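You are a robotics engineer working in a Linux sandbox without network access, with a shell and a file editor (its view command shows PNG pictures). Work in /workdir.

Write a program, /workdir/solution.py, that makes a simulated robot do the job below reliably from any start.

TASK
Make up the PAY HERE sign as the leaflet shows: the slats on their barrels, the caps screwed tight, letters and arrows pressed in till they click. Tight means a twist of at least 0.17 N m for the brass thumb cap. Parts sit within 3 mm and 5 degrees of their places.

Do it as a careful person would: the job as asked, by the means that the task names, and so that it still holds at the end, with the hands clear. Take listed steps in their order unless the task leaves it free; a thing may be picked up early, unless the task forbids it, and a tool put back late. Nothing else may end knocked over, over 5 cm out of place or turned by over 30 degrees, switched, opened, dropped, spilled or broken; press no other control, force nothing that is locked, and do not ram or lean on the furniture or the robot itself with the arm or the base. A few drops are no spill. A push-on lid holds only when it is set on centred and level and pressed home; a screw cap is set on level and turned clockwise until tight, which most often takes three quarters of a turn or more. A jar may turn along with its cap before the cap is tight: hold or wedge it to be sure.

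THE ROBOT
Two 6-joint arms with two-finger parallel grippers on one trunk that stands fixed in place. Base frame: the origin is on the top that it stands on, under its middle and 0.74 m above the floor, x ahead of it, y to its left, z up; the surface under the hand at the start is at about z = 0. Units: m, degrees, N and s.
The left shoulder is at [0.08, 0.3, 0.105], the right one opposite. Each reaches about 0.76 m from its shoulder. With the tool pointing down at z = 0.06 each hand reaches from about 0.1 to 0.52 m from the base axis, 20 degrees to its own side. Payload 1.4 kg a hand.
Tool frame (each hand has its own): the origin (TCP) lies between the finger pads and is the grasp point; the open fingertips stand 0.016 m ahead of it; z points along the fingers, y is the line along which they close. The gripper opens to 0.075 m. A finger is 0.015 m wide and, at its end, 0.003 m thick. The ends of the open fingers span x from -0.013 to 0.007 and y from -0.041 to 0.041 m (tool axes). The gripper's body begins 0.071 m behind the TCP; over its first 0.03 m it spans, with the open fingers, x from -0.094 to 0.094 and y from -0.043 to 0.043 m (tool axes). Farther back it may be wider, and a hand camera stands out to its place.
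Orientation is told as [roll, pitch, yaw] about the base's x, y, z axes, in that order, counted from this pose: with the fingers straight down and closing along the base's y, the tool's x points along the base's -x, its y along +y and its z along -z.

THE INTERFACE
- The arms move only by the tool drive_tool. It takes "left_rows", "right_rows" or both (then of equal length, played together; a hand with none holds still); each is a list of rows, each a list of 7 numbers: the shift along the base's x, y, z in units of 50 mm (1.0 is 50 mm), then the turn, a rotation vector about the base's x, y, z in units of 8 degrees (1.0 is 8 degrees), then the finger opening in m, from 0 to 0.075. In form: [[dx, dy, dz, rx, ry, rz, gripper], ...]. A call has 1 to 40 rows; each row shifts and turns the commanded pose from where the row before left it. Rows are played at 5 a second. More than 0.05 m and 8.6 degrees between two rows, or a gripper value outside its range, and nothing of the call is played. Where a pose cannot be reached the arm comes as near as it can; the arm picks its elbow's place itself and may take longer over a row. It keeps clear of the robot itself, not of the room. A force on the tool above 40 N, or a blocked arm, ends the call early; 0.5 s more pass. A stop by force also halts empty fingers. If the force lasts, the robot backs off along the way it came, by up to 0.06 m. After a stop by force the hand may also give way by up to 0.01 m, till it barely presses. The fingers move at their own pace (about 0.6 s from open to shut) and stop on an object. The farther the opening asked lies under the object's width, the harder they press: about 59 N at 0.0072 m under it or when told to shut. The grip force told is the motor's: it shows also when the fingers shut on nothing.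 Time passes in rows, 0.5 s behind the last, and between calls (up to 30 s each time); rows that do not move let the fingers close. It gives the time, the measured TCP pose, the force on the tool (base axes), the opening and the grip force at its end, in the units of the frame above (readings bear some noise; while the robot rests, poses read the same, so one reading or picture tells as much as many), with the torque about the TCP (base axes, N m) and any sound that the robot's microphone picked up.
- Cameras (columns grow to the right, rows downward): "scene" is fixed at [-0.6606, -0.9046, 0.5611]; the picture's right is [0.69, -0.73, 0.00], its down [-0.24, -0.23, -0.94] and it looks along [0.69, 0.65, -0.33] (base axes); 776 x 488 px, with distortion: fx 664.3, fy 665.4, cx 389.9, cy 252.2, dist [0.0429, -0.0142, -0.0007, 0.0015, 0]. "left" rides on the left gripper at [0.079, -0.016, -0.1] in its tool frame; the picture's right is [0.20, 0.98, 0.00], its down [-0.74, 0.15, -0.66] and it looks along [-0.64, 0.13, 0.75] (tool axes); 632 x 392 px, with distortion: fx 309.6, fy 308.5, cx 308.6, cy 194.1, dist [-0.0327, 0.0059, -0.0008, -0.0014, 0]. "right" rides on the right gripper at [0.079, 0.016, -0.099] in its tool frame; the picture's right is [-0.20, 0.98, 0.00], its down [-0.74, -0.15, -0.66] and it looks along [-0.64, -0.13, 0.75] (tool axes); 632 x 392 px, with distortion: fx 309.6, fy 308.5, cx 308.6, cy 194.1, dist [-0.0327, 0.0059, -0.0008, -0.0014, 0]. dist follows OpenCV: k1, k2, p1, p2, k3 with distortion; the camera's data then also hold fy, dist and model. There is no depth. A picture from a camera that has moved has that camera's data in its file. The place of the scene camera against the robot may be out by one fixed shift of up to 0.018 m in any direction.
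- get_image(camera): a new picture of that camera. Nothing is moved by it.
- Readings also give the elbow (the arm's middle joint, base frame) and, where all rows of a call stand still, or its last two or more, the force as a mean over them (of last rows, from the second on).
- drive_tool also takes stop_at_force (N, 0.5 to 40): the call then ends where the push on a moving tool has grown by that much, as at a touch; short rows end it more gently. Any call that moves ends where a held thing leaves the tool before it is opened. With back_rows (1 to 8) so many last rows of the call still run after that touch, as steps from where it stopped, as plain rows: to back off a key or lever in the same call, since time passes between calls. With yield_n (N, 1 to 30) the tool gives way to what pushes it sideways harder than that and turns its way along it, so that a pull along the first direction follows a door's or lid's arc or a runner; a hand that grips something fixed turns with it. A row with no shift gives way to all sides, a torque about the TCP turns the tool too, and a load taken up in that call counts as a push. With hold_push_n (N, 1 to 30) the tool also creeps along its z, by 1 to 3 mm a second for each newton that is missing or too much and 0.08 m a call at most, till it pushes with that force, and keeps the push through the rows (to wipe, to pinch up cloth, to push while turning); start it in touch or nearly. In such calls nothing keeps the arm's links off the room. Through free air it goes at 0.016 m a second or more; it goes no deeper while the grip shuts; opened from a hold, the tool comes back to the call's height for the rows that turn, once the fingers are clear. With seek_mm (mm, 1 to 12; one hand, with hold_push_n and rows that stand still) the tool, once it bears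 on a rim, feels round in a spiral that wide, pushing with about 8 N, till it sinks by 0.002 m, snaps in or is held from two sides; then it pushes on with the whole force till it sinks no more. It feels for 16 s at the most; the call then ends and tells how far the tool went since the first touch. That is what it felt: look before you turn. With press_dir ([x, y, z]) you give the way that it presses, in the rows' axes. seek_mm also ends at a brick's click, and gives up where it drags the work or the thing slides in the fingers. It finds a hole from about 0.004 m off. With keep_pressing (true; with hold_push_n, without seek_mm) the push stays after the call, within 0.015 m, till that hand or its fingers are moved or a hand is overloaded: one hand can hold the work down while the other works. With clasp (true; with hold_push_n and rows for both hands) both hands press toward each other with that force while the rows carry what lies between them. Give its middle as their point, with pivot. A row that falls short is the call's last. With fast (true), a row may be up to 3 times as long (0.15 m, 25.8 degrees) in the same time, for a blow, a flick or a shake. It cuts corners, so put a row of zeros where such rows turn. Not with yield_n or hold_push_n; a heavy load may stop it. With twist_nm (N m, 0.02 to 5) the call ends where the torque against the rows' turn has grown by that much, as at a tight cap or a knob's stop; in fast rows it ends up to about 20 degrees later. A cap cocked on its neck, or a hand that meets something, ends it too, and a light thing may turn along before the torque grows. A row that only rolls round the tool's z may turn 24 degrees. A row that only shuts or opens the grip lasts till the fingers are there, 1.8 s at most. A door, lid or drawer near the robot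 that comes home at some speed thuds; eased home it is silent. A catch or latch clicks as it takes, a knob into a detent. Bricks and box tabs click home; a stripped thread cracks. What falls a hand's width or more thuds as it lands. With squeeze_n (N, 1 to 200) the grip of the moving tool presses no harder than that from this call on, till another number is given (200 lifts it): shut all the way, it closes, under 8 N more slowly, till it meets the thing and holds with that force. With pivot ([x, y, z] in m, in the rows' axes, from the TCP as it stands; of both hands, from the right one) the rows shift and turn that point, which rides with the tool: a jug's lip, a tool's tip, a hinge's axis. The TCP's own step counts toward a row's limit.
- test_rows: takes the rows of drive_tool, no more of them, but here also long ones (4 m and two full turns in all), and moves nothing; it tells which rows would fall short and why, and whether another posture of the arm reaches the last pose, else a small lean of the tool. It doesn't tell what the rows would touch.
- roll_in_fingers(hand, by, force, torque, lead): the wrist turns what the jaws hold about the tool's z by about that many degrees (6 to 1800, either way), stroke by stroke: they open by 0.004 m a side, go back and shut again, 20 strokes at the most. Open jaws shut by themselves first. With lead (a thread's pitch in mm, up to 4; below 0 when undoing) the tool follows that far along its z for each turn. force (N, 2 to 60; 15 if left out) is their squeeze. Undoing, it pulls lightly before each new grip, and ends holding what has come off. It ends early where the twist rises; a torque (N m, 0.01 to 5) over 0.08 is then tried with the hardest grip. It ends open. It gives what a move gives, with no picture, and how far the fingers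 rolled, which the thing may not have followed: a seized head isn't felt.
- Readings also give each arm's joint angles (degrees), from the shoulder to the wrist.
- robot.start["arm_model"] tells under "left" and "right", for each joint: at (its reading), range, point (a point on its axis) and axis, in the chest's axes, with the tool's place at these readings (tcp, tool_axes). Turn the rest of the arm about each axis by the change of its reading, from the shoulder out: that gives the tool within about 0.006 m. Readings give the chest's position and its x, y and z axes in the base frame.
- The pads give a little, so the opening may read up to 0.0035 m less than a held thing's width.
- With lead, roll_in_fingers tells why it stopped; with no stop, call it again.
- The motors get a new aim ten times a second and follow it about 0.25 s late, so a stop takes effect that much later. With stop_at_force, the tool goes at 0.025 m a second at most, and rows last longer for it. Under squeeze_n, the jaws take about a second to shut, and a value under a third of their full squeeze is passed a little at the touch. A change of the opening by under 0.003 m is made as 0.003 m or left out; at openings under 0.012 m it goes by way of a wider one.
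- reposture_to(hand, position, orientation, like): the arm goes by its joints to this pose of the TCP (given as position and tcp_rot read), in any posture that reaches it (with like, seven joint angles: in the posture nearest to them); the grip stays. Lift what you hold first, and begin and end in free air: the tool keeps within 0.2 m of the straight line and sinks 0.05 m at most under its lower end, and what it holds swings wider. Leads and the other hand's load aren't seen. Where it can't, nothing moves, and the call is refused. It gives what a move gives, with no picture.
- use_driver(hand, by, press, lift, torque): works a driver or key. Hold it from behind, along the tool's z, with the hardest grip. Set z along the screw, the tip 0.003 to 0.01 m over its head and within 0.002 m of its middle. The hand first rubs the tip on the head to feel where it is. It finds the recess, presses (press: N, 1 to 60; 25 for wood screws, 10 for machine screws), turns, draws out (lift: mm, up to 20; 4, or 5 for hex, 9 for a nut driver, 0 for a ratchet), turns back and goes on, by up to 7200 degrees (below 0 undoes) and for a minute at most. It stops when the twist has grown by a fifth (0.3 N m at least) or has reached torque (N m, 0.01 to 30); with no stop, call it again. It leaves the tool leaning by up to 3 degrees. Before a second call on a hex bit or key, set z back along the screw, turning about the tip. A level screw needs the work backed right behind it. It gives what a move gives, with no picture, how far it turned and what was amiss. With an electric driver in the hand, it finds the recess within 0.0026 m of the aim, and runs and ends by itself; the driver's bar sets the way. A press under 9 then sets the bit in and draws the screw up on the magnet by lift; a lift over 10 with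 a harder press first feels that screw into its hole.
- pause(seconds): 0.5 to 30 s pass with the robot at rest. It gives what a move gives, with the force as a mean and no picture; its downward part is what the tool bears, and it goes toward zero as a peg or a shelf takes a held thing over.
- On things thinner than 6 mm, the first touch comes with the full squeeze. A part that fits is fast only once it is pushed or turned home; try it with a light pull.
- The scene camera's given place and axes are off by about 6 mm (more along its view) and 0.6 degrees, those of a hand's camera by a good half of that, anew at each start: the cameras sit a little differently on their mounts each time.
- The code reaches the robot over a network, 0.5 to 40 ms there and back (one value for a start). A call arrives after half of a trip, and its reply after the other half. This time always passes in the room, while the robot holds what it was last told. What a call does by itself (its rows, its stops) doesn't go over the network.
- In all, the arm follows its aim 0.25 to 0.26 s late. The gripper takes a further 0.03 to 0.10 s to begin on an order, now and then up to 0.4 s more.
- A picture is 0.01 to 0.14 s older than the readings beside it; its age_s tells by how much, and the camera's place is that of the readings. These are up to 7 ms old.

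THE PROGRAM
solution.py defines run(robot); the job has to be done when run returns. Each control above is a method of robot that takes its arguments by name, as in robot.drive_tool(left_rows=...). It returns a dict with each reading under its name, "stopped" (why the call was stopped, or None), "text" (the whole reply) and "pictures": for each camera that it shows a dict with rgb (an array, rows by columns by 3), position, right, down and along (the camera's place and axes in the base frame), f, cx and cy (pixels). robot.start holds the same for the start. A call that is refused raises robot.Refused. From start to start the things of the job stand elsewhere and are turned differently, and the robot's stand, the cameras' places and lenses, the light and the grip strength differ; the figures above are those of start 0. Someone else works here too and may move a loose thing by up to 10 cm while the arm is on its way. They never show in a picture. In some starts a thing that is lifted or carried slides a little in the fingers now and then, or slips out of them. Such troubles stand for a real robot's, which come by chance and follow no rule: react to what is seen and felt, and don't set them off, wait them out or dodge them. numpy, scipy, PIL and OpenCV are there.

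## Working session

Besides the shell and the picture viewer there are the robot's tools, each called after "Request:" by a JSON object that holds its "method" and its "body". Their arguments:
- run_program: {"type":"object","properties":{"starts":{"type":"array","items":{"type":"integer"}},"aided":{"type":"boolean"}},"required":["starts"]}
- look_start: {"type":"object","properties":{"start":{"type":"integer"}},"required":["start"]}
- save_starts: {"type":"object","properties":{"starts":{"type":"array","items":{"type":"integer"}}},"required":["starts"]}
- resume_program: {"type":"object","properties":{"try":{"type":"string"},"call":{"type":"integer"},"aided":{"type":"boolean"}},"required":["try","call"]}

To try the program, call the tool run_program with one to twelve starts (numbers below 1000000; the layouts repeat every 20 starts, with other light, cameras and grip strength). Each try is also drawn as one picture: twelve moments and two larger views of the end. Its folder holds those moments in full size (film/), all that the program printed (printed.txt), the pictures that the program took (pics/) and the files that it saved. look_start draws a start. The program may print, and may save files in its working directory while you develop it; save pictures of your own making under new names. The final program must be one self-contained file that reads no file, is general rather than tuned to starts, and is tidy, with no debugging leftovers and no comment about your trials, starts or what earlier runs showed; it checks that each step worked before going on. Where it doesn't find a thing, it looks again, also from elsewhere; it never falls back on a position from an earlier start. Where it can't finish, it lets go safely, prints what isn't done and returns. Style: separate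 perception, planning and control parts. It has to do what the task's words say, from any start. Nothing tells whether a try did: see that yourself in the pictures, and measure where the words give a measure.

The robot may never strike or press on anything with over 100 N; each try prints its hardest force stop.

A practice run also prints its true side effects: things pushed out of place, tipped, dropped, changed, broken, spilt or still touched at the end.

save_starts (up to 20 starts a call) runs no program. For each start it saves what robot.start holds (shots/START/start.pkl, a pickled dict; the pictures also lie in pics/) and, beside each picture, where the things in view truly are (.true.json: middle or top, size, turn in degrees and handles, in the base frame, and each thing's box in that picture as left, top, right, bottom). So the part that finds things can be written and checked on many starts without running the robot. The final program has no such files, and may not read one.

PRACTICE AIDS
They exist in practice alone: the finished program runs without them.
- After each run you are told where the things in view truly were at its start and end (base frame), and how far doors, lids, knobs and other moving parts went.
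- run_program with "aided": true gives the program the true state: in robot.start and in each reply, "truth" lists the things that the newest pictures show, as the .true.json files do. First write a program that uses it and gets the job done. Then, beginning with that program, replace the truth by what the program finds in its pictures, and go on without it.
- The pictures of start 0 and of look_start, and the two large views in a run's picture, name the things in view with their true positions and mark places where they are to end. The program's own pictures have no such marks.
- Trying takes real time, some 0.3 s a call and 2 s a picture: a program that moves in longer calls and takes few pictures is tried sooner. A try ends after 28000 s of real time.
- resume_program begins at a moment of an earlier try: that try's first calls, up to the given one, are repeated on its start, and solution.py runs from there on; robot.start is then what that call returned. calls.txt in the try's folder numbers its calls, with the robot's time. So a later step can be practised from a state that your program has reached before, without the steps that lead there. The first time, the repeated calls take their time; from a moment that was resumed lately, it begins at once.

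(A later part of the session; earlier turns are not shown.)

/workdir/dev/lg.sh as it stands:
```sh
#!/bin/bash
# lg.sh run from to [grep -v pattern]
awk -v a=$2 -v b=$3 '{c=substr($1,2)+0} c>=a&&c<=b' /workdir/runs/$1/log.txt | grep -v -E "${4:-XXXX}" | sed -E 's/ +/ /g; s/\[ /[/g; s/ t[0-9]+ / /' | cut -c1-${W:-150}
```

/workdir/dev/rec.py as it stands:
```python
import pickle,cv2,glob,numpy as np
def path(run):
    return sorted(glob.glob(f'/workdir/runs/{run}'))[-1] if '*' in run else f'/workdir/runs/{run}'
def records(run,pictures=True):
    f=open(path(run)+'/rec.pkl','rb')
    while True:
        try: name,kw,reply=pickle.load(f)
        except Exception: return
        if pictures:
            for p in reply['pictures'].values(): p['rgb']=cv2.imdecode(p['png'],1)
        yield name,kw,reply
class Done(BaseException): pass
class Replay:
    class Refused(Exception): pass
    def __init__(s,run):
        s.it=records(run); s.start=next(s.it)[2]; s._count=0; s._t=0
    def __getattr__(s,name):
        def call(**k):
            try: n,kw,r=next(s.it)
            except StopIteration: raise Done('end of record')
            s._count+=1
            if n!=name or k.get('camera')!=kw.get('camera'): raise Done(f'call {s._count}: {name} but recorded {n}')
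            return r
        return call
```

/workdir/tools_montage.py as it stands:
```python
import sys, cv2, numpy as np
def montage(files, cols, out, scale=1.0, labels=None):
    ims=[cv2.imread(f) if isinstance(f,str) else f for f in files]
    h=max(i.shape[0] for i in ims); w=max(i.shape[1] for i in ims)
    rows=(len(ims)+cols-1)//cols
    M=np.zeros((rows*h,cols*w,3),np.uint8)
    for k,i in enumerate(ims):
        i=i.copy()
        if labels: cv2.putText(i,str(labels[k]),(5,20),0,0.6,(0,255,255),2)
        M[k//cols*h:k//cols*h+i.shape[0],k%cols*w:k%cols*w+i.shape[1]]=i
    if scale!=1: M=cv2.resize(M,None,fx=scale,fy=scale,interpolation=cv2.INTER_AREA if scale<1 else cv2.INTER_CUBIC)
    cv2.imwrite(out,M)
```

```bash
cd /workdir/dev; W=170 ./lg.sh 019_start35 860 990 'feel|hover|height' | head -120; cat ../runs/019_start35/printed.txt | head
```

```text
c865 track oak 0.99 89 x 52 52 sur 5
c865 track walnut 0.91 34 x 11 12 sur 33
c868 touch [-0.1 -0.6 1.1] F [0.7 0.1 2.5]
c869 SAID heard: snap
c869 pressed left 20 tilt 8.94 [-0.4 -0.5 -1.8] F [-1.5 1.9 19.4] True
c871 PLAN A [592.7 481.9 18.3] slot 12 left cost 24.31 STAGED tilt 30.00 w 36.70 ROUGH
c873 near A (1.0, 1.0, 0)
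c873 measured A (1.0, 1.0, 0) [2.4 1.8 -0.7 0.2 0.2 -0.6]
c875 near A (0.96, 1.0, 0)
c875 measured A (0.96, 1.0, 0) [-2.2 -2.2 0.7 -0.2 0.2 0.3]
c876 stalled [9.6 4.8 5.2 -0.9 1.4 -0.5] [-1.3 -2.3 4.4]
c876 SETBACK something is in the way
c878 PLAN A [592.4 481.8 18.4] slot 12 left cost 29.30 STAGED tilt 30.00 w 36.70 ROUGH
c880 near A (0.97, 1.0, 1)
c880 measured A (0.97, 1.0, 1) [0.6 1.3 0.1 0.3 -0. -0.2]
c882 near A (0.96, 1.0, 0)
c882 measured A (0.96, 1.0, 0) [-0.4 -1.3 0.5 -0.3 0.2 0.3]
c883 stalled [9.1 2.7 7.8 -0.3 1.4 -0.3] [-5.9 -5.1 2.6]
c883 SETBACK something is in the way
c885 PLAN A [592.3 481.8 19.1] slot 12 left cost 34.30 STAGED tilt 30.00 w 36.70 ROUGH
c887 near A (0.99, 1.0, 4)
c887 measured A (0.99, 1.0, 4) [0.4 -0.6 -1. -0. -0.5 -0.2]
c889 near A (1.0, 1.0, 0)
c889 measured A (1.0, 1.0, 0) [-0.9 0.6 0.1 0.1 0.4 -0.1]
c890 stalled [6.5 5. 6.5 -0.6 0.8 -0.1] [3. -0.8 5.2]
c890 SETBACK something is in the way
c892 PLAN A [592.6 481.9 18.1] slot 12 left cost 39.29 STAGED tilt 30.00 w 36.70 ROUGH
c894 near A (0.99, 1.0, 3)
c894 measured A (0.99, 1.0, 3) [0.8 1.3 0.5 0.1 -0. 0. ]
c896 near A (0.94, 1.0, 0)
c896 measured A (0.94, 1.0, 0) [-0.3 -1.5 0.5 -0.2 0.1 0.3]
c898 stalled [6.9 2.4 4.5 -0.1 1. -0.2] [-1.9 -3.7 4.7]
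c898 SETBACK something is in the way
c900 PLAN A [592.2 481.8 19.1] slot 12 left cost 44.29 STAGED tilt 30.00 w 36.70 ROUGH
c902 near A (1.0, 1.0, 0)
c902 measured A (1.0, 1.0, 0) [0.3 0.3 -0.2 0. -0.4 -0.3]
c904 near A (0.97, 1.0, 0)
c904 measured A (0.97, 1.0, 0) [-0.1 -0.9 -0.1 -0.1 0.2 0.1]
c905 stalled [8.8 3. 5.4 -0.4 1.2 -0.2] [1.9 -1.8 4.9]
c905 SETBACK something is in the way
c907 PLAN A [591.6 481.7 18.8] slot 12 left cost 49.29 STAGED tilt 30.00 w 36.70 ROUGH
c909 near A (0.99, 1.0, 0)
c909 measured A (0.99, 1.0, 0) [0.5 1.4 -0.4 0.1 -0.3 -0.2]
c911 near A (0.94, 1.0, 0)
c911 measured A (0.94, 1.0, 0) [-0.7 -0.9 0.2 -0. 0.4 0.3]
c913 stalled [4.1 3.3 1.2 -0.6 0.8 -0.3] [-1.1 -3.6 3.3]
c915 SAID stopped in row 3 (left hand): the force on the tool passed its limit at 40 N (the readings are from after the stop); the commanded pose is now the measured one 
c915 SETBACK something is in the way
c917 PLAN A [592.2 481.8 18.5] slot 12 left cost 54.29 STAGED tilt 30.00 w 36.70 ROUGH
c919 near A (1.0, 1.0, 0)
c919 measured A (1.0, 1.0, 0) [1.9 1.2 -0.3 0.2 -0.2 0.1]
c921 near A (0.85, 0.95, 20)
c921 measured A (0.85, 0.95, 20) [2.5 -4.1 2.2 -1.2 1.3 2.6]
c928 at grasp [0.2 -0.1 0.2 0. 0. 0.3] F [0.2 0.2 -0.4]
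c929 gripped 8.80 of 36.70 [-1.5 0.1 0.6 -0. -0.5 0.2] F [0.8 1. 1.8]
c929 SETBACK the A is not in the fingers
c932 PLAN A [588.1 479. 21. ] slot 12 left cost 55.15 STAGED tilt 20.00 w 36.70 ROUGH
c932 route left spare -0.02
c934 near A (0.19, 1.0, 4)
c934 wider (0.96, 15) (0.96, 15)
c934 measured A (0.96, 1.0, 0) [-17.4 3.5 1.9 1.2 -1. 0.5]
c936 near A (0.92, 1.0, 1)
c936 measured A (0.92, 1.0, 1) [-0.9 -1.6 0. 0.1 -0.5 0.1]
c939 SETBACK something is in the way
c944 PLAN A [594.5 496.1 18.9] slot 12 left cost 118.01 STAGED tilt -24.00 w 44.00 ROUGH
c944 route left spare -0.29
c946 near A (1.0, 0.97, 11)
c946 measured A (1.0, 0.97, 11) [1.4 -0.1 -1.8 -1.2 3.4 0.3]
c948 near A (0.99, 1.0, 3)
c948 measured A (0.99, 1.0, 3) [-0.2 1.5 0.8 1. -0.8 0.2]
c955 at grasp [-0.8 -1.2 1.5 0.3 -0.2 -0.1] F [-2.5 -0.5 -0.2]
c956 gripped 43.60 of 44.00 [-0.5 -1. 1.9 0.2 0. -0. ] F [0.5 0.8 0.7]
c958 in_fingers A (0.97, 2) None None
c958 set down at [452.2 280. 20. 0. 0. -90. ]
c960 track plate 1.00 56 x 20 20 sur 11
c960 in_fingers A (0.98, 2) None None
c962 down [-0.2 1. -1. -0.1 0. 0.1] F [0.2 0.5 0.9]
c966 track plate 1.00 52 x 19 19 sur 9
c966 near A (1.0, 0.95, 3)
c966 measured A (1.0, 0.95, 3) [-5.5 -1.9 1.4 -2. -2.9 1.2]
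c966 PLAN A [450.6 287.4 18.3] slot 12 left cost 0.12 final tilt 0.00 w 44.00 
c968 track oak 0.98 60 x 27 28 sur 4
c968 track plate 0.92 62 x 5 10 sur 29
c968 near A (1.0, 1.0, 2)
c968 measured A (1.0, 1.0, 2) [0.4 0. -0.2 1.7 2.2 -0.4]
c970 track oak 1.00 19 x 6 6 sur 6
c970 track plate 0.92 60 x 5 10 sur 14
c970 near A (1.0, 1.0, 0)
c970 measured A (1.0, 1.0, 0) [-0.5 -0.1 0.1 0.5 1.1 -0.3]
c977 at grasp [-0.1 -0.6 -0.2 -0. 0.1 -0.1] F [-1.8 -1. 0.1]
c978 gripped 42.90 of 44.00 [-0. -1. -0.2 0.2 0.1 0. ] F [-0.4 0.7 0. ]
c980 track oak 1.00 17 x 6 6 sur 22
c980 track plate 0.92 66 x 8 13 sur 10
c980 in_fingers A (0.95, 4) None None
c980 route left spare -0.18
c982 track oak 0.99 80 x 48 49 sur 1
c982 track walnut 0.96 69 x 35 36 sur 17
c982 track plate 0.90 49 x 16 21 sur 6
c982 in_fingers A (0.93, 5) None None
c986 track oak 0.93 73 x 39 43 sur 3
c986 track walnut 0.92 73 x 33 36 sur 23
c986 track plate 0.88 42 x 16 21 sur 9
c986 in_fingers A (1.0, 8) None None
The sign is made up.
```

```bash
cd /workdir; cat src/55_world.py
```

```text
# =====================================================================
# Perception: the state of the bench
# =====================================================================

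@dataclass(eq=False)
class Slot:
    """A part's place in the finished sign, given in the axes of the plate or of a slat."""
    kind: str
    carrier: str
    offset: np.ndarray
    done: bool = False


@dataclass(eq=False)
class Part:
    kind: str
    pose: np.ndarray
    quality: float = 1.0

    @property
    def body(self):
        return apply(self.pose, corners(self.kind))


def sign_steps():
    """The places of the sign, step by step in the leaflet's order."""
    return [[Slot("barrel", "plate", flat(*stud, BARREL_HEIGHT)) for stud in STUDS],
            [Slot(slat, "plate", flat(0, ROW_Y[slat], SLAT_TOP)) for slat in SLATS],
            [Slot("cap", "plate", flat(*stud, SLAT_TOP + CAP_HEIGHT)) for stud in STUDS],
            *([Slot(kind, slat, flat(letter_x(slat, i), 0, LETTER_BODY)) for i, kind in enumerate(ROWS[slat])]
              for slat in SLATS)]


SPOTS = Grid(np.array([-0.09, -0.81]), (28, 55), 0.03).points(0.01).reshape(-1, 3)
SPOTS = SPOTS[np.min([norm(SPOTS - base) for base in BASE.values()], axis=0) < 0.64]


def clearness(view, camera, cover):
    """How well each spot of the bench would show, from 0 to 1, if this view's camera had that pose."""
    inside = apply(inv(camera), SPOTS)
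    free = (view.sample(cover, view.project(inside), cv2.INTER_NEAREST, HIDDEN) < HIDDEN) & (inside[:, 2] > 0.02)
    return free * (camera[2, 3] > 0.55 * norm(inside)) * np.clip((0.55 - norm(inside)) / 0.2, 0, 1)


class World:
    def __init__(self):
        self.estimator = Estimator()
        self.steps = sign_steps()
        self.slots = sum(self.steps, [])
        self.loose = []                     # small parts that lie about
        self.astray = set(LANDMARKS)        # landmarks that are in the fingers or have to be looked for
        self.seen = set()                   # landmarks that the last picture showed
        self.mislaid = set()                # the kinds of which a part has been lost sight of
        self.doubt = np.ones(len(SPOTS))    # for each spot, how likely it hides something
        self.fixed = np.zeros(FINE.shape, np.float32)
        self.white, self.last_view = {}, {}

    # ----- what is where

    def place_of(self, slot):
        return self.estimator.poses[slot.carrier] @ slot.offset

    def landmarks(self):
        """The landmarks whose places are known; the plate counts even while it has to be looked at again."""
        return [name for name in self.estimator.poses if name == "plate" or name not in self.astray]

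    def sign(self):
        """The landmarks that are one piece with the plate."""
        return ["plate"] + [slot.kind for slot in self.slots if slot.done and slot.kind in SLATS]

    def studs(self):
        return [apply(self.estimator.poses["plate"],
                      np.vstack([at_height(circle(STUD_RADIUS, 8, stud), z) for z in (0, STUD_LENGTH)]))
                for stud in STUDS if "plate" in self.estimator.poses]

    def fitted(self):
        """The small parts that are fast in their slots."""
        return [Part(slot.kind, self.place_of(slot)) for slot in self.slots if slot.done and slot.kind not in SLATS]

    def bodies(self, without=None):
        """Clouds of points round everything that belongs to the job."""
        things = [Part(name, self.estimator.poses[name]) for name in self.landmarks() if not without or name != without.kind]
        return [part.body for part in things + self.loose + self.fitted() if part is not without] + self.studs()

    def heights(self, without=None):
        heights = self.fixed.copy()
        for body in self.bodies(without):
            area = FINE.hull(body)
            heights[area] = np.maximum(heights[area], body[:, 2].max())
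        return heights

    def stock(self):
        """The parts that are known to lie about."""
        return self.loose + [Part(name, self.estimator.poses[name]) for name in self.landmarks() if name not in self.sign()]

    def missing(self):
        """The kinds of which too few have been found."""
        wanted = Counter(slot.kind for slot in self.slots if not slot.done)
        return set(wanted - Counter(part.kind for part in self.stock())) | (self.astray & {"plate"})

    def floor(self, x, y, without=None):
        """The height of the top at this place, and whether it has holes for pegs."""
        floor = float(FINE.value(self.fixed, (x, y)))
        floor = floor if floor < PEGBOARD_HEIGHT + 0.001 else 0.0
        holed = floor > PEGBOARD_HEIGHT - 0.001
        for name in set(self.landmarks()) - {without}:
            T = self.estimator.poses[name]
            if np.all(np.abs(apply(inv(T), (x, y, 0))[:2]) < footprint(name).max(axis=0)) and T[2, 3] > floor:
                floor, holed = T[2, 3], name in SLATS
        return floor, holed

    def floors_behind(self, view, pixel):
        """The heights of the tops on which a part may lie that shows at this pixel."""
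        return {round(self.floor(*view.ground(pixel, z)[0, :2] + aside)[0], 3)
                for z in (0.015, PLATE_SIZE[2] + SLAT_TOP + 0.012) for aside in circle(0.01, 4)}

    def rests(self, kind, x, y, yaw):
        """The poses in which a part commonly lies at this place."""
        floor, holed = self.floor(x, y, kind)
        poses = [stances(kind)[0]] + [flat(0, 0, HEIGHT[kind])] * (kind in LEANING) + [flat(0, 0, LETTER_BODY)] * (holed and kind in LETTERS)
        return [pose(rz(yaw) @ T[:3, :3], (x, y, floor + T[2, 3])) for T in poses]

    def heights_in(self, slot, T):
        """How high a part with the pose T stands over its seat, at each of its holes or pegs."""
        points = [(-STUD_X, 0), (STUD_X, 0)] if slot.kind in SLATS else PEGS.get(slot.kind, [(0, 0)])
        return apply(inv(self.place_of(slot)) @ T, at_height(points, 0))[:, 2]

    def sits_in(self, slot, T):
        """Whether a part with the pose T has gone onto the studs or into the holes of this slot."""
        T_in_slot = inv(self.place_of(slot)) @ T
        order = {"H": 2, "barrel": 360, "cap": 360}.get(slot.kind, 1)
        return (norm(T_in_slot[:2, 3]) < 0.0035 and abs(wrap(yaw_of(T_in_slot) * order)) < order * 5 * DEG
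                and tilt_of(T_in_slot) < 12 * DEG and np.all(np.abs(self.heights_in(slot, T)) < LEAD_IN[slot.kind] - 0.0015))

    def slot_under(self, part):
        """The open slot that this part has gone into, if any."""
        return next((slot for slot in self.slots if slot.kind == part.kind and not slot.done
                     and slot.carrier in self.sign() and self.sits_in(slot, part.pose)), None)

    # ----- changes

    def remove(self, part):
        if part.kind in LANDMARKS:
            self.astray.add(part.kind)
        elif part in self.loose:
            self.loose.remove(part)

    def add(self, part):
        if part.kind in SLATS:
            self.estimator.put(part.kind, part.pose, spread(2, 2, 0.6, 1))
            self.astray.discard(part.kind)
        else:
            self.loose.append(part)

    def fill(self, slot, part):
        slot.done = True
        if part in self.loose:
            self.loose.remove(part)

    def mislay(self, part, where):
        """Notes that a thing has to be looked for, most likely near this point."""
        self.remove(part)
        self.mislaid.add(part.kind)
        self.doubt += 0.1 + 6 * np.exp(-0.5 * (norm(SPOTS[:, :2] - where[:2]) / 0.08) ** 2)

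    # ----- plate and slats

    def set_out(self, views):
        """Learns the arms' errors and the whole bench from the first pictures."""
        estimator = self.estimator
        for hand in HANDS:
            self.white[hand] = table_colour([view for view in views if view.hand == hand])
        for view in views:
            view.white, self.last_view[view.hand] = self.white[view.hand], view
            estimator.admit(view)
            self.check_mount(view)
            for slat in SLATS:
                self.find_slat(view, slat, on_table=True)
        self.find_plate(views)
        for view in views:
            estimator.admit(view)
            self.follow(view, set(self.landmarks()) & {"plate"}, ())
        self.fixed = fixed_heights(views, [Part(name, estimator.poses[name]).body for name in self.landmarks()])
        for view in views:
            self.spot_parts(view)

    def check_mount(self, view):
        X, covariance = self.estimator.expect(view, None)
        fit = fit_edges(view, functools.partial(finger_edges, opening=view.opening), X, covariance,
                        np.full(view.rgb.shape[:2], -1, np.float32), (10, 6, 3, 2, 1.5))
        if fit and fit.found > 0.88:
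            self.estimator.observe(view, None, fit.weakened(3))

    def find_slat(self, view, slat, on_table=False):
        fit = find_slat(view, slat, SLAT_SIZE[2] + np.arange(1 if on_table else 3) * 0.025)
        if fit is None:
            return False
        if slat in self.astray or self.estimator.surprise(view, slat, fit) > 80:
            T = view.camera @ fit.X
            if on_table or T[2, 3] < SLAT_SIZE[2] + 0.004 and tilt_of(T) < 2 * DEG:
                self.estimator.put(slat, flat(*T[:2, 3], SLAT_SIZE[2], yaw_of(T)), spread(50, 0.1, 0.03, 10))
            else:
                self.estimator.put(slat, T, spread(50, 20, 10, 10))
            self.astray.discard(slat)
        self.estimator.observe(view, slat, fit)
        return True

    def find_plate(self, views):
        """Finds the bare plate by its colour."""
        guess = plate_guess(views) if self.sign() == ["plate"] else None
        if guess is not None:
            self.estimator.put("plate", guess, spread(5, 0.1, 0.03, 1.5))
            self.astray.discard("plate")

    def edges_of(self, name, eye):
        """The edges of a landmark, with those of the letters on it."""
        letters = [model_edges(slot.kind, apply(inv(slot.offset), eye)).placed(slot.offset)[::3]
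                   for slot in self.slots if slot.done and slot.carrier == name and slot.kind in LETTERS]
        return Edges.join([model_edges(name, eye)] + letters)

    def fit_landmark(self, view, name, held):
        """A landmark's fit near where it is expected; None if too little of it would show."""
        cover = view.cover(self.bodies(without=Part(name, None)) + list(held), grow=4)
        edges_from = functools.partial(self.edges_of, name)
        X, covariance = self.estimator.expect(view, name)
        sure = np.sqrt(np.trace(covariance[:3, :3])) < 0.003
        fit = fit_edges(view, edges_from, X, covariance, cover, (4, 3, 2, 1.5) if sure else (8, 6, 4, 3, 2, 1.5))
        if fit and fit.soundness < 0.75 and name in SLATS:
            wide = fit_edges(view, edges_from, X, covariance + np.diag(spread(3, 1, 0.3, 0.8) ** 2), cover,
                             (10, 7, 4, 3, 2, 1.5))
            fit = wide if wide and wide.soundness > 0.8 and wide.crosswise.sum() > 14 else fit
        if fit and name == "plate":
            fit = fit.weakened(1.7)
        fit and log('  track', name, round(fit.found, 2), len(fit.met), 'x', int(fit.crosswise.sum()), len(fit.crosswise), 'sur', round(self.estimator.surprise(view, name, fit)))  #D
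        fit and log_fit(view, name, fit.X)  #D
        return fit if fit and len(fit.met) >= 25 else None

    def follow(self, view, names, held):
        """Learns from the landmarks where they and the hand are. Tells whether the sign is where it was expected,
        or None if the picture leaves that open.

        The plate's dark, parallel edges are easily mistaken for one another, so only a slat may bring a surprise."""
        estimator, sign = self.estimator, self.sign()
        pinned = missed = 0
        for name in sorted(names, key=lambda name: (name == "plate", name)):
            fit = self.fit_landmark(view, name, held)
            if fit is None:
                continue
            if name in SLATS and fit.soundness > 0.75 and fit.crosswise.sum() > 14:
                for _ in range(6):
                    if estimator.surprise(view, name, fit) > 30:
                        estimator.loosen(sign if name in sign else [name], spread(1.2, 0.1, 0.05, 0.3))
                        estimator.unsettle(view.hand, spread(0.8, 0.8, 0.25, 0.25))
            if fit.soundness > 0.6 and estimator.surprise(view, name, fit) < 45:
                estimator.observe(view, name, fit)
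                self.seen.add(name)
                pinned += fit.crosswise.sum() * (name in sign)
            elif fit.soundness < 0.48:
                missed += len(fit.met) * (name in sign)
        return True if pinned >= 12 and pinned > missed / 4 else False if missed >= 45 else None

    def find_sign(self, view, held):
        """Looks for the sign round where it was, and moves it to where the picture shows it beyond doubt."""
        estimator, sign = self.estimator, self.sign()
        poses, covariance = dict(estimator.poses), estimator.P.copy()
        edges = Edges.join([self.edges_of(name, np.array([0, 0, 1.0])).placed(inv(poses["plate"]) @ poses[name]) for name in sign])
        for yaws in ((0,), (-4.5, -3, -1.5, 1.5, 3, 4.5)):
            score, T = max((slid_match(view, edges, poses["plate"] @ pose(rz(yaw * DEG)), view.cover(held)) for yaw in yaws),
                           key=lambda match: match[0])
            log('  slid', round(score), mm(inv(poses["plate"]) @ T))  #D
            if score < 15:
                break
            estimator.poses.update({name: T @ inv(poses["plate"]) @ poses[name] for name in sign})
            estimator.loosen(sign, spread(3, 0, 0, 1))
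            fits = [fit for name in sign[1:] or sign if (fit := self.fit_landmark(view, name, held))]
            if (fits and min(fit.soundness for fit in fits) > 0.7 and sum(fit.crosswise.sum() for fit in fits) > 16
                    and sum(fit.met.sum() - fit.crosswise.sum() for fit in fits) > 16):
                self.follow(view, sign, held)
                return True
            estimator.poses, estimator.P = dict(poses), covariance.copy()
        return False

    def track(self, view, held):
        """Follows the landmarks, and looks for the sign if it is not where it was."""
        self.seen = set()
        shows = self.follow(view, self.landmarks(), held)
        if "plate" not in self.estimator.poses or shows is None and "plate" not in self.astray:
            return
        if shows or self.find_sign(view, held):
            self.astray.discard("plate")
        elif "plate" not in self.astray:
            self.mislay(Part("plate", None), self.estimator.poses["plate"][:3, 3])

    def take_in(self, view, held=()):
        """Takes up a new picture; held are clouds of points in the tool's axes."""
        view.white, self.last_view[view.hand] = self.white[view.hand], view
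        self.estimator.admit(view)
        self.track(view, [apply(view.tool, points) for points in held])

    # ----- small parts

    def capped(self, view, slot):
        """Whether there is a cap on this slot's stud; None if the picture does not tell."""
        if not self.seen & set(self.sign()):
            return None
        return shows_brass(view, raised(self.place_of(slot), LEAD_IN["cap"] - CAP_HEIGHT), view.cover(grow=5))

    def find_again(self, view, part):
        """Measures a part anew and tells whether it lies as it did; if it is gone, notes what else the picture shows."""
        if part.kind in SLATS:
            found = part.kind in self.seen or self.find_slat(view, part.kind)
            T = self.estimator.poses[part.kind]
        elif part.kind == "cap" and (slot := self.slot_under(part)):
            found = self.capped(view, slot) is not False
            T = raised(self.place_of(slot), self.heights_in(slot, part.pose)[0])
        else:
            T, found = self.measured(view, part)
        if not found:
            self.mislay(part, part.pose[:3, 3])
            self.spot_parts(view)
            return False
        T, before = likest(part.kind, T, part.pose), part.pose
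        part.pose = T
        return gap(T, before) < 0.022 and angle_between(T, before) < 18 * DEG

    def measured(self, view, part):
        """The pose of a small part near where it was, and whether the picture bears it out."""
        cover = view.cover(self.bodies(without=part))
        T, fit = measure(view, part.kind, part.pose, cover, 0.005)
        log('    near', part.kind, fit and (round(fit.found, 2), round(fit.shown, 2), round(fit.strain)))  #D
        if not fit or fit.found < 0.8:
            pixel = view.pixels(apply(part.pose, middle_of(part.kind)))
            others = [measure(view, part.kind, part.pose, cover, 0.018, give=5), self.in_any_stance(view, part.kind, pixel, cover)]
            log('    wider', *[(round(quality(f), 2), round(tilt_of(S) / DEG)) for S, f in others])  #D
            T, fit = max([(T, fit)] + [other for other in others if quality(other[1]) > max(0.6, quality(fit) + 0.06)],
                         key=lambda option: quality(option[1]))
        log('    measured', part.kind, fit and (round(fit.found, 2), round(fit.shown, 2), round(fit.strain)), mm(difference(part.pose, T)))  #D
        fit and log_fit(view, part.kind, fit.X)  #D
        found = fit is not None and fit.found > 0.6
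        return self.right_way_round(view, part.kind, T, cover) if found else T, found

    def right_way_round(self, view, kind, T, cover):
        """The pose T, or the one with face and underside swapped if the picture and the height speak for that."""
        def evidence(S):
            floor, holed = self.floor(*S[:2, 3])
            off = min(abs(apply(S, points)[:, 2].min() - floor) for points in [extremes(kind), corners(kind)][:1 + holed])
            return underside_evidence(view, kind, S, cover) - 150 * np.clip(off - 0.003, 0, 0.003)

        if kind not in ("P", "R", "barrel") and evidence(flipped(kind, T)) > evidence(T) + 0.15:
            log('    flipped', kind, 180 - tilt_of(T) / DEG, evidence(flipped(kind, T)), evidence(T))  #D
            T = measure(view, kind, flipped(kind, T), cover, give=5)[0]
        return levelled(kind, T)

    def in_any_stance(self, view, kind, pixel, cover):
        """The best pose and fit of a part that shows at this pixel and may have toppled."""
        options = [measure(view, kind, guess, cover, give=give) for floor in self.floors_behind(view, pixel)
                   for guess in stance_guesses(view, kind, pixel, floor, cover) for give in (1, 5)]
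        return max(options, key=lambda option: quality(option[1]))

    def guesses(self, view, point, kinds):
        """The kinds and poses of the parts that may show as the patch at this point."""
        pixel = view.pixels(point)
        if kinds == BRASS:
            for kind in kinds:
                x, y, _ = view.ground(pixel, self.floor(*point[:2])[0] + 0.6 * HEIGHT[kind])[0]
                yield kind, self.rests(kind, x, y, 0.0)[0]
            return
        z = self.rests("E", *point[:2], 0)[-1][2, 3]
        for kind, x, y, yaw in letter_guesses(view, view.ground(pixel, z)[0], kinds, z):
            for T in self.rests(kind, x, y, yaw):
                yield kind, pose(T[:3, :3], view.ground(view.pixels(np.array([x, y, z])), T[2, 3])[0])

    def identify(self, view, point, kinds, cover, toppled):
        """The part that explains the patch at this point best, be it low on the bench or up on a slat of the sign.
        Parts of the kinds toppled may lie in any stance."""
        high = view.ground(view.pixels(point), PLATE_SIZE[2] + SLAT_TOP + 0.012)[0]
        points = [point] + [high] * bool(self.floor(*high[:2])[0] > SLAT_TOP)
        options = [(kind, *measure(view, kind, guess, cover, 0.006 if kind in BRASS else 0.003))
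                   for point in points for kind, guess in self.guesses(view, point, kinds)]
        if all(quality(fit) < 0.9 for *_, fit in options):
            options += [(kind, *self.in_any_stance(view, kind, view.pixels(point), cover)) for kind in toppled & set(kinds)]
        kind, T, fit = max(options, key=lambda option: quality(option[2]), default=(None, None, None))
        return Part(kind, self.right_way_round(view, kind, T, cover) if kind in toppled else T, quality(fit))

    def spot_caps(self, view):
        """Adds the caps that have come to sit on the studs of the sign, and returns all that do."""
        slots = [slot for slot in self.slots if slot.kind == "cap" and not slot.done and set(SLATS) < set(self.sign())]
        for slot in slots:
            if slot not in map(self.slot_under, self.loose) and self.capped(view, slot):
                self.add(Part("cap", raised(self.place_of(slot), THREAD_LENGTH)))
        return [part for part in self.loose if slots and self.slot_under(part) in slots]

    def spot_parts(self, view):
        """Adds the loose parts that this picture shows."""
        self.doubt *= 1 - 0.85 * clearness(view, view.camera, view.cover(grow=15))
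        cover, placed = view.cover(self.studs()), self.fitted() + self.spot_caps(view)
        for point, kinds in part_seeds(view, view.cover([part.body for part in placed]) < 0):
            known = [part for part in self.loose if norm(part.pose[:2, 3] - point[:2]) < 0.022 and part.kind in kinds]
            if FINE.value(self.fixed, point) > 0.03 or any(part.quality > 0.96 for part in known):
                continue
            part = self.identify(view, point, kinds, cover, self.missing() & self.mislaid)
            if part.quality < 0.66 or any(norm((other.pose - part.pose)[:3, 3]) < 0.02 for other in placed):
                continue
            rivals = [other for other in self.loose if gap(other.pose, part.pose) < 0.018 and other not in placed]
            if all(part.quality > other.quality for other in rivals):
                self.loose = [other for other in self.loose if other not in rivals] + [part]
```

```bash
cd /workdir/dev; python3 showc.py 2 1.0 2 019_start35:873,875,911,921 && cat t27.py | head -40; sed -n 1,30p showc.py
```

```text
from util import *
for run,cs in (('018_start13',(178,189,197,207)),('018_start4',(164,175)),('018_start2',(179,))):
    for i,(n,k,r) in enumerate(records(run,False)):
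        if i in cs and n=='drive_tool':
            h='left' if 'left_rows' in k else 'right'; a,b,c=np.array(r[h+'_tcp_rot'])*DEG; T=pose(rz(c)@ry(b)@rx(a)@DOWN,r[h+'_position']); q=inverse(h,T)
            P=apply(T,gripper_points(h,0.04)); low=np.argsort(P[:,2])
            B=apply(T,[(-.094,-.043,-.071),(-.094,.043,-.071)])
            print(run,i,h,'q',np.round(q/DEG),'F',r[h+'_ft_force'],'M',r[h+'_moment'],'tcp',T[:3,3]*1000,'tool z',T[:3,2],'x',T[:3,0],'y',T[:3,1],'body',B*1000,'frames',[np.round(F[:3,3]*1000) for F in joint_frames(h,q)[2:5]],'room',body_room(h,q,0.04))
"""showc.py cols scale crop run:call run:call ... -> tmp/a.png ; crop=1 shows the finger region only; fits of that call are overlaid when crop<0"""
import sys,cv2,numpy as np,pickle
sys.path.insert(0,'/workdir')
from tools_montage import montage
from rec import *
from sol import *
cols,scale,crop=int(sys.argv[1]),float(sys.argv[2]),int(sys.argv[3]); want={}
items=[]
for a in sys.argv[4:]:
    run,cs=a.split(':')
    for c in cs.split(','): items.append((run,int(c)))
got={}
for run in {r for r,_ in items}:
    cs={c for r,c in items if r==run}
    for i,(n,k,r) in enumerate(records(run,False)):
        if i in cs:
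            if n!='get_image': print('no picture',run,i); continue
            got[run,i]=(k['camera'],r['pictures'][k['camera']])
def fits(run,c):
    f=open(path(run)+'/fits.pkl','rb')
    while True:
        try: x=pickle.load(f)
        except Exception: return
        if x[0]==c: yield x[1:]
ims=[];labels=[]
for it in items:
    if it not in got: continue
    h,p=got[it]; p['rgb']=cv2.imdecode(p['png'],1); im=cv2.resize(p['rgb'][...,::-1],None,fx=scale,fy=scale,interpolation=cv2.INTER_CUBIC)
    if crop<0:
        v=View(h,p,0.02)
```

View /workdir/tmp/a.png

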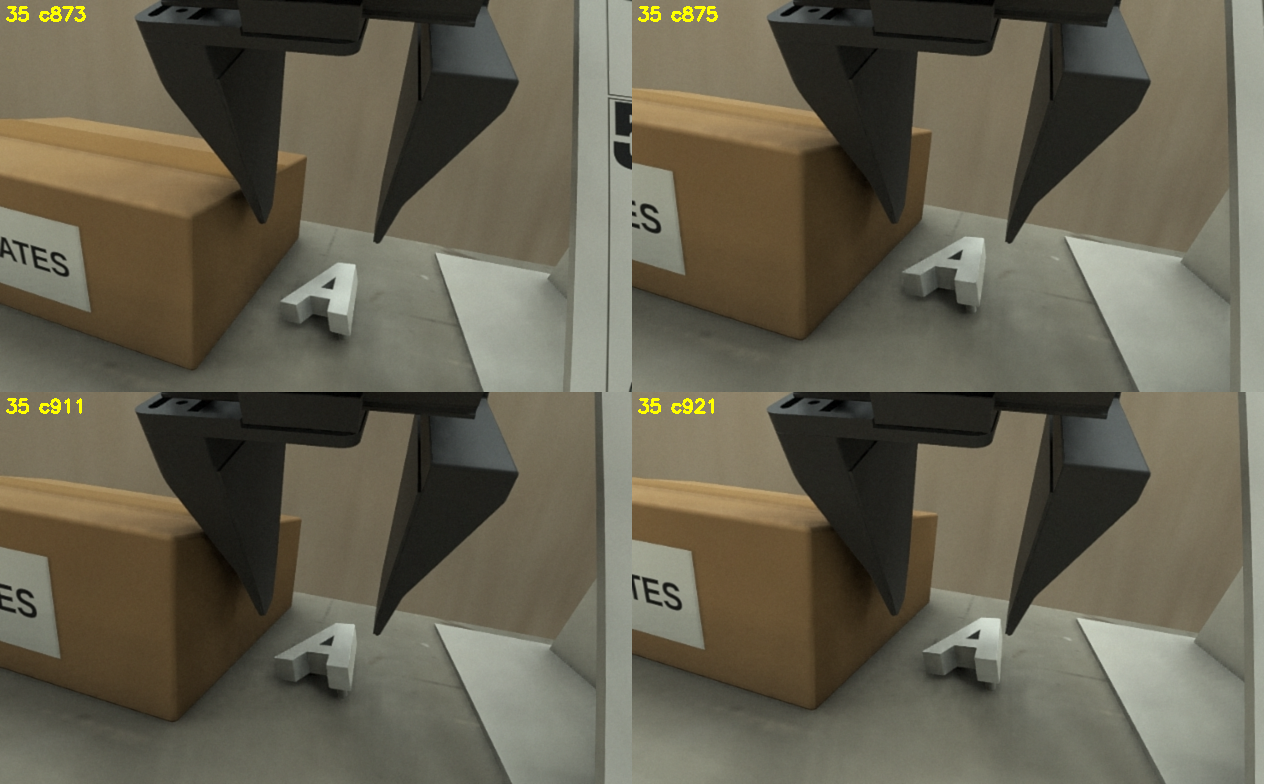

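```bash
cd /workdir; cat src/50_finding.py | sed -n 1,200p; cat dev/mock.py | head -60; cat dev/util.py
```

```text
# =====================================================================
# Perception: finding things without knowing where they are
# =====================================================================

def disc(diameter):
    size = int(diameter) // 2 * 2 + 1
    return cv2.getStructuringElement(cv2.MORPH_ELLIPSE, (size, size))


@dataclass
class Grid:
    """A level raster; rows run along x and columns along y."""
    corner: np.ndarray
    shape: tuple
    pace: float

    def points(self, z):
        cells = np.moveaxis(np.indices(self.shape), 0, -1) * self.pace + self.corner
        return np.dstack([cells, np.full(self.shape, z)])

    def cells(self, points):
        return np.round((np.asarray(points)[..., :2] - self.corner) / self.pace).astype(int)

    def value(self, image, points):
        cells = np.clip(self.cells(points), 0, np.array(self.shape) - 1)
        return image[cells[..., 0], cells[..., 1]]

    def hull(self, points, margin=0.0):
        """The mask of the cells under the points' hull."""
        mask = np.zeros(self.shape, np.uint8)
        outline = cv2.convexHull(self.cells(points)[:, ::-1].astype(np.int32))
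        cv2.fillConvexPoly(mask, outline, 1)
        cv2.polylines(mask, [outline], True, 1, int(2 * margin / self.pace) + 1)
        return mask > 0


BENCH = Grid(np.array([-0.15, -0.9]), (240, 450), 0.004)
FINE = Grid(BENCH.corner, (480, 900), 0.002)


def steep(view, points):
    """Which points the camera looks down on, from not too far."""
    sight = view.camera[:3, 3] - points
    return (sight[..., 2] > 0.5 * norm(sight)) & (norm(sight) < 0.55)


def from_above(view, image, grid, z, cover):
    """The image laid out on the grid at the height z, and where it is known."""
    points = grid.points(z)
    inside = apply(inv(view.camera), points)
    return view.sample(image, view.project(inside)), view.shows(cover, inside) & steep(view, points)


def table_colour(views):
    """The commonest pale colour ahead of the robot."""
    ahead = Grid(np.array([0.1, -0.5]), (40, 100), 0.01)
    colours = np.vstack([colour[known] for colour, known in (
        from_above(view, view.rgb, ahead, 0, view.cover(grow=6)) for view in views)]).astype(np.float32) + 1
    pale = colours[colours.max(axis=1) < 1.45 * colours.min(axis=1)]
    return np.median(pale[pale[:, 1] > 0.7 * np.percentile(pale[:, 1], 75)], axis=0)


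def dark_spots(view, cover, z):
    """Where on a top at the height z there are small black discs."""
    red = view.colours(0.7)[..., 0]
    around = cv2.morphologyEx(red, cv2.MORPH_OPEN, disc(3))
    around = cv2.morphologyEx(around, cv2.MORPH_CLOSE, disc(np.clip(4.5 / (view.camera[2, 3] - z), 11, 41)))
    dark = ((red < 0.62 * around) & (around > 0.35)).astype(np.uint8)
    _, _, stats, centres = cv2.connectedComponentsWithStats(dark)
    width, height, area = stats[1:, 2:].T
    good = (area >= 4) & (area > 0.5 * width * height) & (width < 2.5 * height) & (height < 2.5 * width)
    if not good.any():
        return np.zeros((0, 2))
    points = view.ground(centres[1:][good], z)
    return points[steep(view, points) & view.shows(cover, apply(inv(view.camera), points)), :2]


def slat_guesses(slat, spots, count=3):
    """Poses that lay the slat's holes on the most spots, each as x, y, yaw and scale."""
    holes = np.vstack([peg_holes(slat), [(-STUD_X, 0), (STUD_X, 0)]]) @ (1, 1j)
    spots = spots[:90] @ (1, 1j)
    a, b = np.triu_indices(len(holes), 1)
    i, j = np.nonzero(np.abs(np.abs(spots[:, None] - spots) - 0.11) < 0.06)
    factor = (spots[j] - spots[i])[:, None] / (holes[b] - holes[a])
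    pair, model = np.nonzero(np.abs(np.abs(factor) - 1) < 0.08)
    factor = factor[pair, model]
    origin = spots[i[pair]] - factor * holes[a[model]]
    if not len(origin):
        return []
    laid = origin[:, None] + factor[:, None] * holes
    miss, nearest = cKDTree(np.c_[spots.real, spots.imag]).query(np.dstack([laid.real, laid.imag]),
                                                                 distance_upper_bound=0.003)
    merit = np.clip(1 - (miss / 0.004) ** 2, 0, 1).sum(axis=1)
    guesses = []
    while len(guesses) < count and merit.max() > 4.2:
        best = np.argmax(merit)
        met = np.isfinite(miss[best])
        turned, middle = np.polyfit(holes[met], spots[nearest[best, met]], 1)
        guesses.append((middle.real, middle.imag, np.angle(turned), abs(turned)))
        merit[(np.abs(origin - middle) < 0.01) & (np.abs(factor - turned) < 0.2)] = merit[best] = 0
    return guesses


def find_slat(view, slat, heights):
    """The slat's fit in this picture, found by the pattern of its holes at about one of these heights."""
    eye, cover = view.camera[:3, 3], view.cover()
    for z in heights:
        for x, y, yaw, scale in slat_guesses(slat, dark_spots(view, cover, z)):
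            T = flat(*(eye + (np.array([x, y, z]) - eye) / scale), yaw)
            fit = fit_edges(view, functools.partial(model_edges, slat), inv(view.camera) @ T, spread(5, 10, 4, 3), cover,
                            (4, 3, 2, 1.5, 1.5))
            if fit and fit.found > 0.7 and fit.shown > 0.3:
                return fit
    return None


def plate_guess(views):
    """The rough pose of the biggest green patch; its far side is the top, unless the marks show on the near one."""
    votes = np.zeros(BENCH.shape)
    for view in views:
        colour, known = from_above(view, view.colours(1.5), BENCH, PLATE_SIZE[2], view.cover())
        green = (colour[..., 1] > 1.25 * colour[..., 0]) & (colour[..., 1] > 0.2)
        votes += known * np.where(green, 1, -0.6)
    patch = cv2.morphologyEx((votes > 0).astype(np.uint8), cv2.MORPH_OPEN, np.ones((2, 2), np.uint8))
    count, labels, stats, _ = cv2.connectedComponentsWithStats(cv2.morphologyEx(patch, cv2.MORPH_CLOSE, disc(5)))
    if count < 2:
        return None
    points = BENCH.points(0)[labels == 1 + np.argmax(stats[1:, cv2.CC_STAT_AREA])][:, :2]
    middle, size, angle = cv2.minAreaRect(points.astype(np.float32))
    if abs(max(size) - PLATE_SIZE[0]) > 0.04 or abs(min(size) - PLATE_SIZE[1]) > 0.04:
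        return None
    yaw = (angle * DEG + (np.pi / 2 if size[0] < size[1] else 0)) % np.pi
    near, far = (flat(*middle, PLATE_SIZE[2], yaw - turned) for turned in (0, np.pi))
    marks = [sum(best_match(view, lambda eye: PLATE_MARKS, inv(view.camera) @ jiggled(T, 0.008, 0.001), view.cover())[1] ** 3
                 for view in views) for T in (near, far)]
    return near if marks[0] > 1.5 * marks[1] else far


def slid_match(view, edges, T, cover, reach=0.115, pace=0.0012):
    """Slides a flat model about from the pose T; the best score of its edges in the picture, and the pose with it."""
    span, half = int(reach / pace), np.abs(edges.points[:, :2]).max(axis=0) + reach + 2 * pace
    grid = Grid(-half, tuple((2 * half / pace).astype(int) + 1), pace)
    score, levels = np.zeros((2 * span + 1, 2 * span + 1), np.float32), np.round(edges.points[:, 2] / 0.004)
    for layer in (edges[levels == level] for level in np.unique(levels)):
        points = apply(T, grid.points(layer.points[:, 2].mean()))
        inside = apply(inv(view.camera), points)
        known = view.shows(cover, inside) & steep(view, points)
        slopes = np.gradient(view.sample(view.colours(0.8), view.project(inside)), axis=(0, 1))
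        for (i, j), outward, mix in zip(grid.cells(layer.points), np.float32(layer.outward), np.float32(layer.mix)):
            window = np.s_[i - span:i + span + 1, j - span:j + span + 1]
            if known[window].any():
                slope = slopes[0][window] * outward[0] + slopes[1][window] * outward[1]
                change = slope @ mix if mix.any() else 0.3 * np.abs(slope) @ np.ones(3, np.float32)
                score += known[window] * (np.clip(np.tanh(25 * change), -0.3, 1) - 0.25)
    return float(score.max()), T @ flat(*(np.array(np.unravel_index(np.argmax(score), score.shape)) - span) * pace, 0)


def leaflet_pose(grey):
    """Where the leaflet stands, told by its foot: a long dark line between the table and the paler paper."""
    along = np.linspace(-0.5, 0.5, 40) * (LEAFLET_WIDTH - 0.02)
    ends = [(x, side * (LEAFLET_WIDTH / 2 + inward), -np.sign(inward) / 12) for x in (0.012, 0.02, 0.028)
            for side in (-1, 1) for inward in (-0.02, -0.012, 0.016, 0.024)]
    pattern = np.array([(x, y, weight / 40) for y in along for x, weight in ((-0.016, 0.6), (-0.004, -2), (0.012, 1.4))] + ends)
    middles = Grid(np.array([0.35, -0.4]), (90, 200), BENCH.pace).points(0)[..., :2].reshape(-1, 2)
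    best = (0.15, None)
    for yaw in np.arange(-12, 12.1, 1) * DEG:
        score = BENCH.value(grey, middles[:, None] + pattern[:, :2] @ rz(yaw)[:2, :2].T) @ pattern[:, 2]
        if score.max() > best[0]:
            best = (score.max(), flat(*middles[np.argmax(score)], 0, yaw))
    return best[1]


def leaflet_edges(eye):
    """The leaflet's two sides: of its flat foot if seen from outside, else of its leaning sheet."""
    sides = []
    for side in (-1, 1):
        corner = np.array([0, side * LEAFLET_WIDTH / 2, 0])
        way = (1, 0, 0) if (eye - corner)[1] * side > 0 else (np.sin(LEAFLET_LEAN), 0, np.cos(LEAFLET_LEAN))
        sides.append(line_edges(corner, corner + 0.1 * np.array(way), (0, side, 0), 0.004, LIGHT_FALLS))
    return Edges.join(sides)


def centred_leaflet(views, T):
    """The leaflet's pose, shifted along its foot till its sides meet the pictures'."""
    shifts = np.arange(-0.02, 0.0201, 0.001)
    scores = np.zeros(len(shifts))
    for view in views:
        cover = view.cover()
        for k, shift in enumerate(shifts):
            X = inv(view.camera) @ T @ flat(0, shift, 0)
            edges = leaflet_edges(inv(X)[:3, 3])
            seen = view.shows(cover, apply(X, edges.points))
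            scores[k] += np.sum(seen * np.tanh(view.change(*view.trace(edges, X), edges.mix) / 5))
    return T @ flat(0, shifts[np.argmax(np.convolve(scores, np.ones(3), "same"))], 0)


def fixed_heights(views, flat_things):
    """The height map of what stands on the bench and is no part: boxes, leaflet, letter holder and the robot's feet."""
    total, seen, brown = np.zeros(BENCH.shape), np.zeros(BENCH.shape), np.ones(BENCH.shape, bool)
    for view in views:
"""ideal robot, stubbed perception: catches slips in the control code and shows routes"""
from util import *
import pickle,time,sol
class Mock:
    def __init__(s,start):
        s.start=start; s._count=0; s.r={k:v for k,v in start.items() if k!='pictures'}; s.T={}; s.t=0; s.turned=0
        for h in HANDS:
            a,b,c=np.array(start[h+'_tcp_rot'])*DEG; s.T[h]=pose(rz(c)@ry(b)@rx(a)@DOWN,start[h+'_position'])
    def drive_tool(s,**k):
        s._count+=1; h='left' if 'left_rows' in k else 'right'; rows=k[h+'_rows']; assert 1<=len(rows)<=40; s.t+=0.2*len(rows)+0.5
        for r in (rows[:2] if 'twist_nm' in k and s.turned>=5 else rows):
            assert norm(np.array(r[:3]))<=1.001 and norm(np.array(r[3:6]))<=1.07 and 0<=r[6]<=0.075
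            s.T[h]=pose(turn(np.array(r[3:6])*8*DEG)@s.T[h][:3,:3],s.T[h][:3,3]+np.array(r[:3])*.05)
        r=dict(s.r,stopped=None,text='',t=s.t)
        r[h+'_position']=s.T[h][:3,3]; r[h+'_tcp_rot']=Rotation.from_matrix(s.T[h][:3,:3]@DOWN).as_euler('xyz',degrees=True); r[h+'_width']=max(rows[-1][6],s.width)
        r[h+'_moment']=[0,0,0.4 if s.turned>=6 else 0]
        s.r=dict(r)
        if 'hold_push_n' in k: r['heard']='snap'
        if 'twist_nm' in k:
            s.turned+=1
            if s.turned>=6: r['stopped']='torque'
        return r
for n in eval(sys.argv[1]):
    run=f'{"007" if n<10 else "011"}_start{n}'; V=load_views(run); t0=time.time()
    R=Mock(next(records(run))[2]); R.width=0; sol._LOG.update(file=open(f'../tmp/mock{n}.txt','w'),robot=R); M=SignMaker(R)
    w=pickle.load(open(f'../tmp/w{n}.pkl','rb')); M.world=w; M.planner=Planner(w)
    for a in M.arms.values(): a.estimator=w.estimator; a.swing(mirrored(a.hand,PARKED))
    M.survey=lambda:None; sol.checkpoint=lambda *a:None
    def look():
        v=w.last_view[M.arm.hand]; v.camera=M.arm.pose@v.mount; R.t+=1.4; return v
    M.look=look; w.find_again=lambda v,p:True; sol.in_fingers=lambda v,k,a,b,f:(a,False)
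    def spot(v): w.doubt*=1-0.85*clearness(v,v.camera,v.cover(grow=15))
    w.spot_parts=spot
    pinch=M.pinch
    def p2(part,slot,g): R.width=g.width; R.turned=0; pinch(part,slot,g)
    M.pinch=p2
    rel=M.release
    def r3(T): R.width=0; rel(T)
    M.release=r3
    hgt=M.height
    M.height=lambda:(0.004 if M.hold.part.kind=='cap' else hgt())
    route=M.planner.route
    def r2(hand,a,b,opening,load=()):
        way=route(hand,a,b,opening,load); ob=Obstacles(w.heights()); pts=np.vstack([gripper_points(hand,round(opening,2)),*load]); Q=[a]+way
        q=np.vstack([np.linspace(x,y,40) for x,y in zip(Q,Q[1:])]); room=ob.room(apply(w.estimator.tool(hand,q,0),pts),ob.TIGHT); br=body_room(hand,q,opening,load)
        if room.min()<0.002 or br.min()<min(0.002,br[0],br[-1])-0.001:
            print('  route',n,hand,f'room {room.min()*1000:.0f} at {room.argmin()}/{len(q)} body {br.min()*1000:.0f} at {br.argmin()}',[np.round(x/DEG).astype(int).tolist() for x in Q])
        return way
    M.planner.route=r2
    try: M.make_sign(); M.withdraw()
    except Exception: import traceback; print(traceback.format_exc()[-300:])
    L=open(f'../tmp/mock{n}.txt').read().splitlines()
    print(n,f'cpu {time.time()-t0:.0f}s sim {R.t:.0f}s calls {R._count}','undone',[s.kind for s in w.slots if not s.done],'plans',sum('PLAN' in l for l in L),'search',sum('SEARCH' in l for l in L),[l for l in L if 'SETBACK' in l][:4],flush=True)
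import sys,json; sys.path.insert(0,'/workdir')
from sol import *
from rec import *
from tools_montage import montage
np.set_printoptions(precision=2,suppress=True,linewidth=220)
def load_views(run):
    est=Estimator(); out=[]; R=None
    class Rb: pass
    for i,(n,k,r) in enumerate(records(run)):
        if n=='start':
            rb=Rb(); rb.start=r; arms={h:Arm(rb,h,est) for h in HANDS}
        elif 'left_position' in r:
            for h in HANDS:
                if h+'_rows' in k or k.get('hand')==h: arms[h].note(r)
        if n=='get_image' and k['camera'] in HANDS:
            a=arms[k['camera']]; v=View(a.hand,r['pictures'][a.hand],a.opening,a.lag); a.q=v.q; v.call=i; out.append(v)
    return out
def overlay(view,items,scale=2,mask=None):
    im=cv2.resize(view.rgb[...,::-1].copy(),None,fx=scale,fy=scale,interpolation=cv2.INTER_CUBIC)
    for kind,X,*c in items:
        e=model_edges(kind,inv(X)[:3,3]) if kind else finger_edges(inv(X)[:3,3],view.opening)
        for p in view.project(apply(X,e.points)):
            if abs(p).max()<2000: cv2.circle(im,tuple(np.round(((p+0.5)*scale-0.5)*16).astype(int)),12,c[0] if c else (255,0,255),-1,cv2.LINE_AA,4)
    return im[::-1,::-1].copy()
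def truth(start):
    out=[]
    for f in glob.glob(f'/workdir/shots/{start%20}/pics/*.true.json'):
        for t in json.load(open(f))['things']:
            if not any(np.allclose(t['centre'],o['centre'],atol=0.002) for o in out): out.append(t)
    return out
def cal_views(s):
    import pickle
    V=load_views(f'007_start{s}')
    for v,(c,m,w) in zip(V,pickle.load(open(f'/workdir/tmp/cams{s}.pkl','rb'))): v.camera,v.mount,v.white=c,m,w
    return V,pickle.load(open(f'/workdir/tmp/obs{s}.pkl','rb'))[2]
NAMES={'brass barrel':'barrel','brass thumb cap':'cap','red arrow':'arrow','oak slat':'oak','walnut slat':'walnut'}
def kind_of(n): return NAMES.get(n,n[0].upper() if 'shaped' in n else n)
def gauge(w,s):
    T={kind_of(t['name']):t for t in truth(s)}; a=np.array([complex(*w.estimator.poses[k][:2,3]) for k in SLATS]); b=np.array([complex(*T[k]['centre'][:2]) for k in SLATS])
    f=(b[1]-b[0])/(a[1]-a[0]); f/=abs(f); o=b.mean()-f*a.mean(); return flat(o.real,o.imag,0,np.angle(f))
NEEDED=Counter(s.kind for s in World().slots)
```

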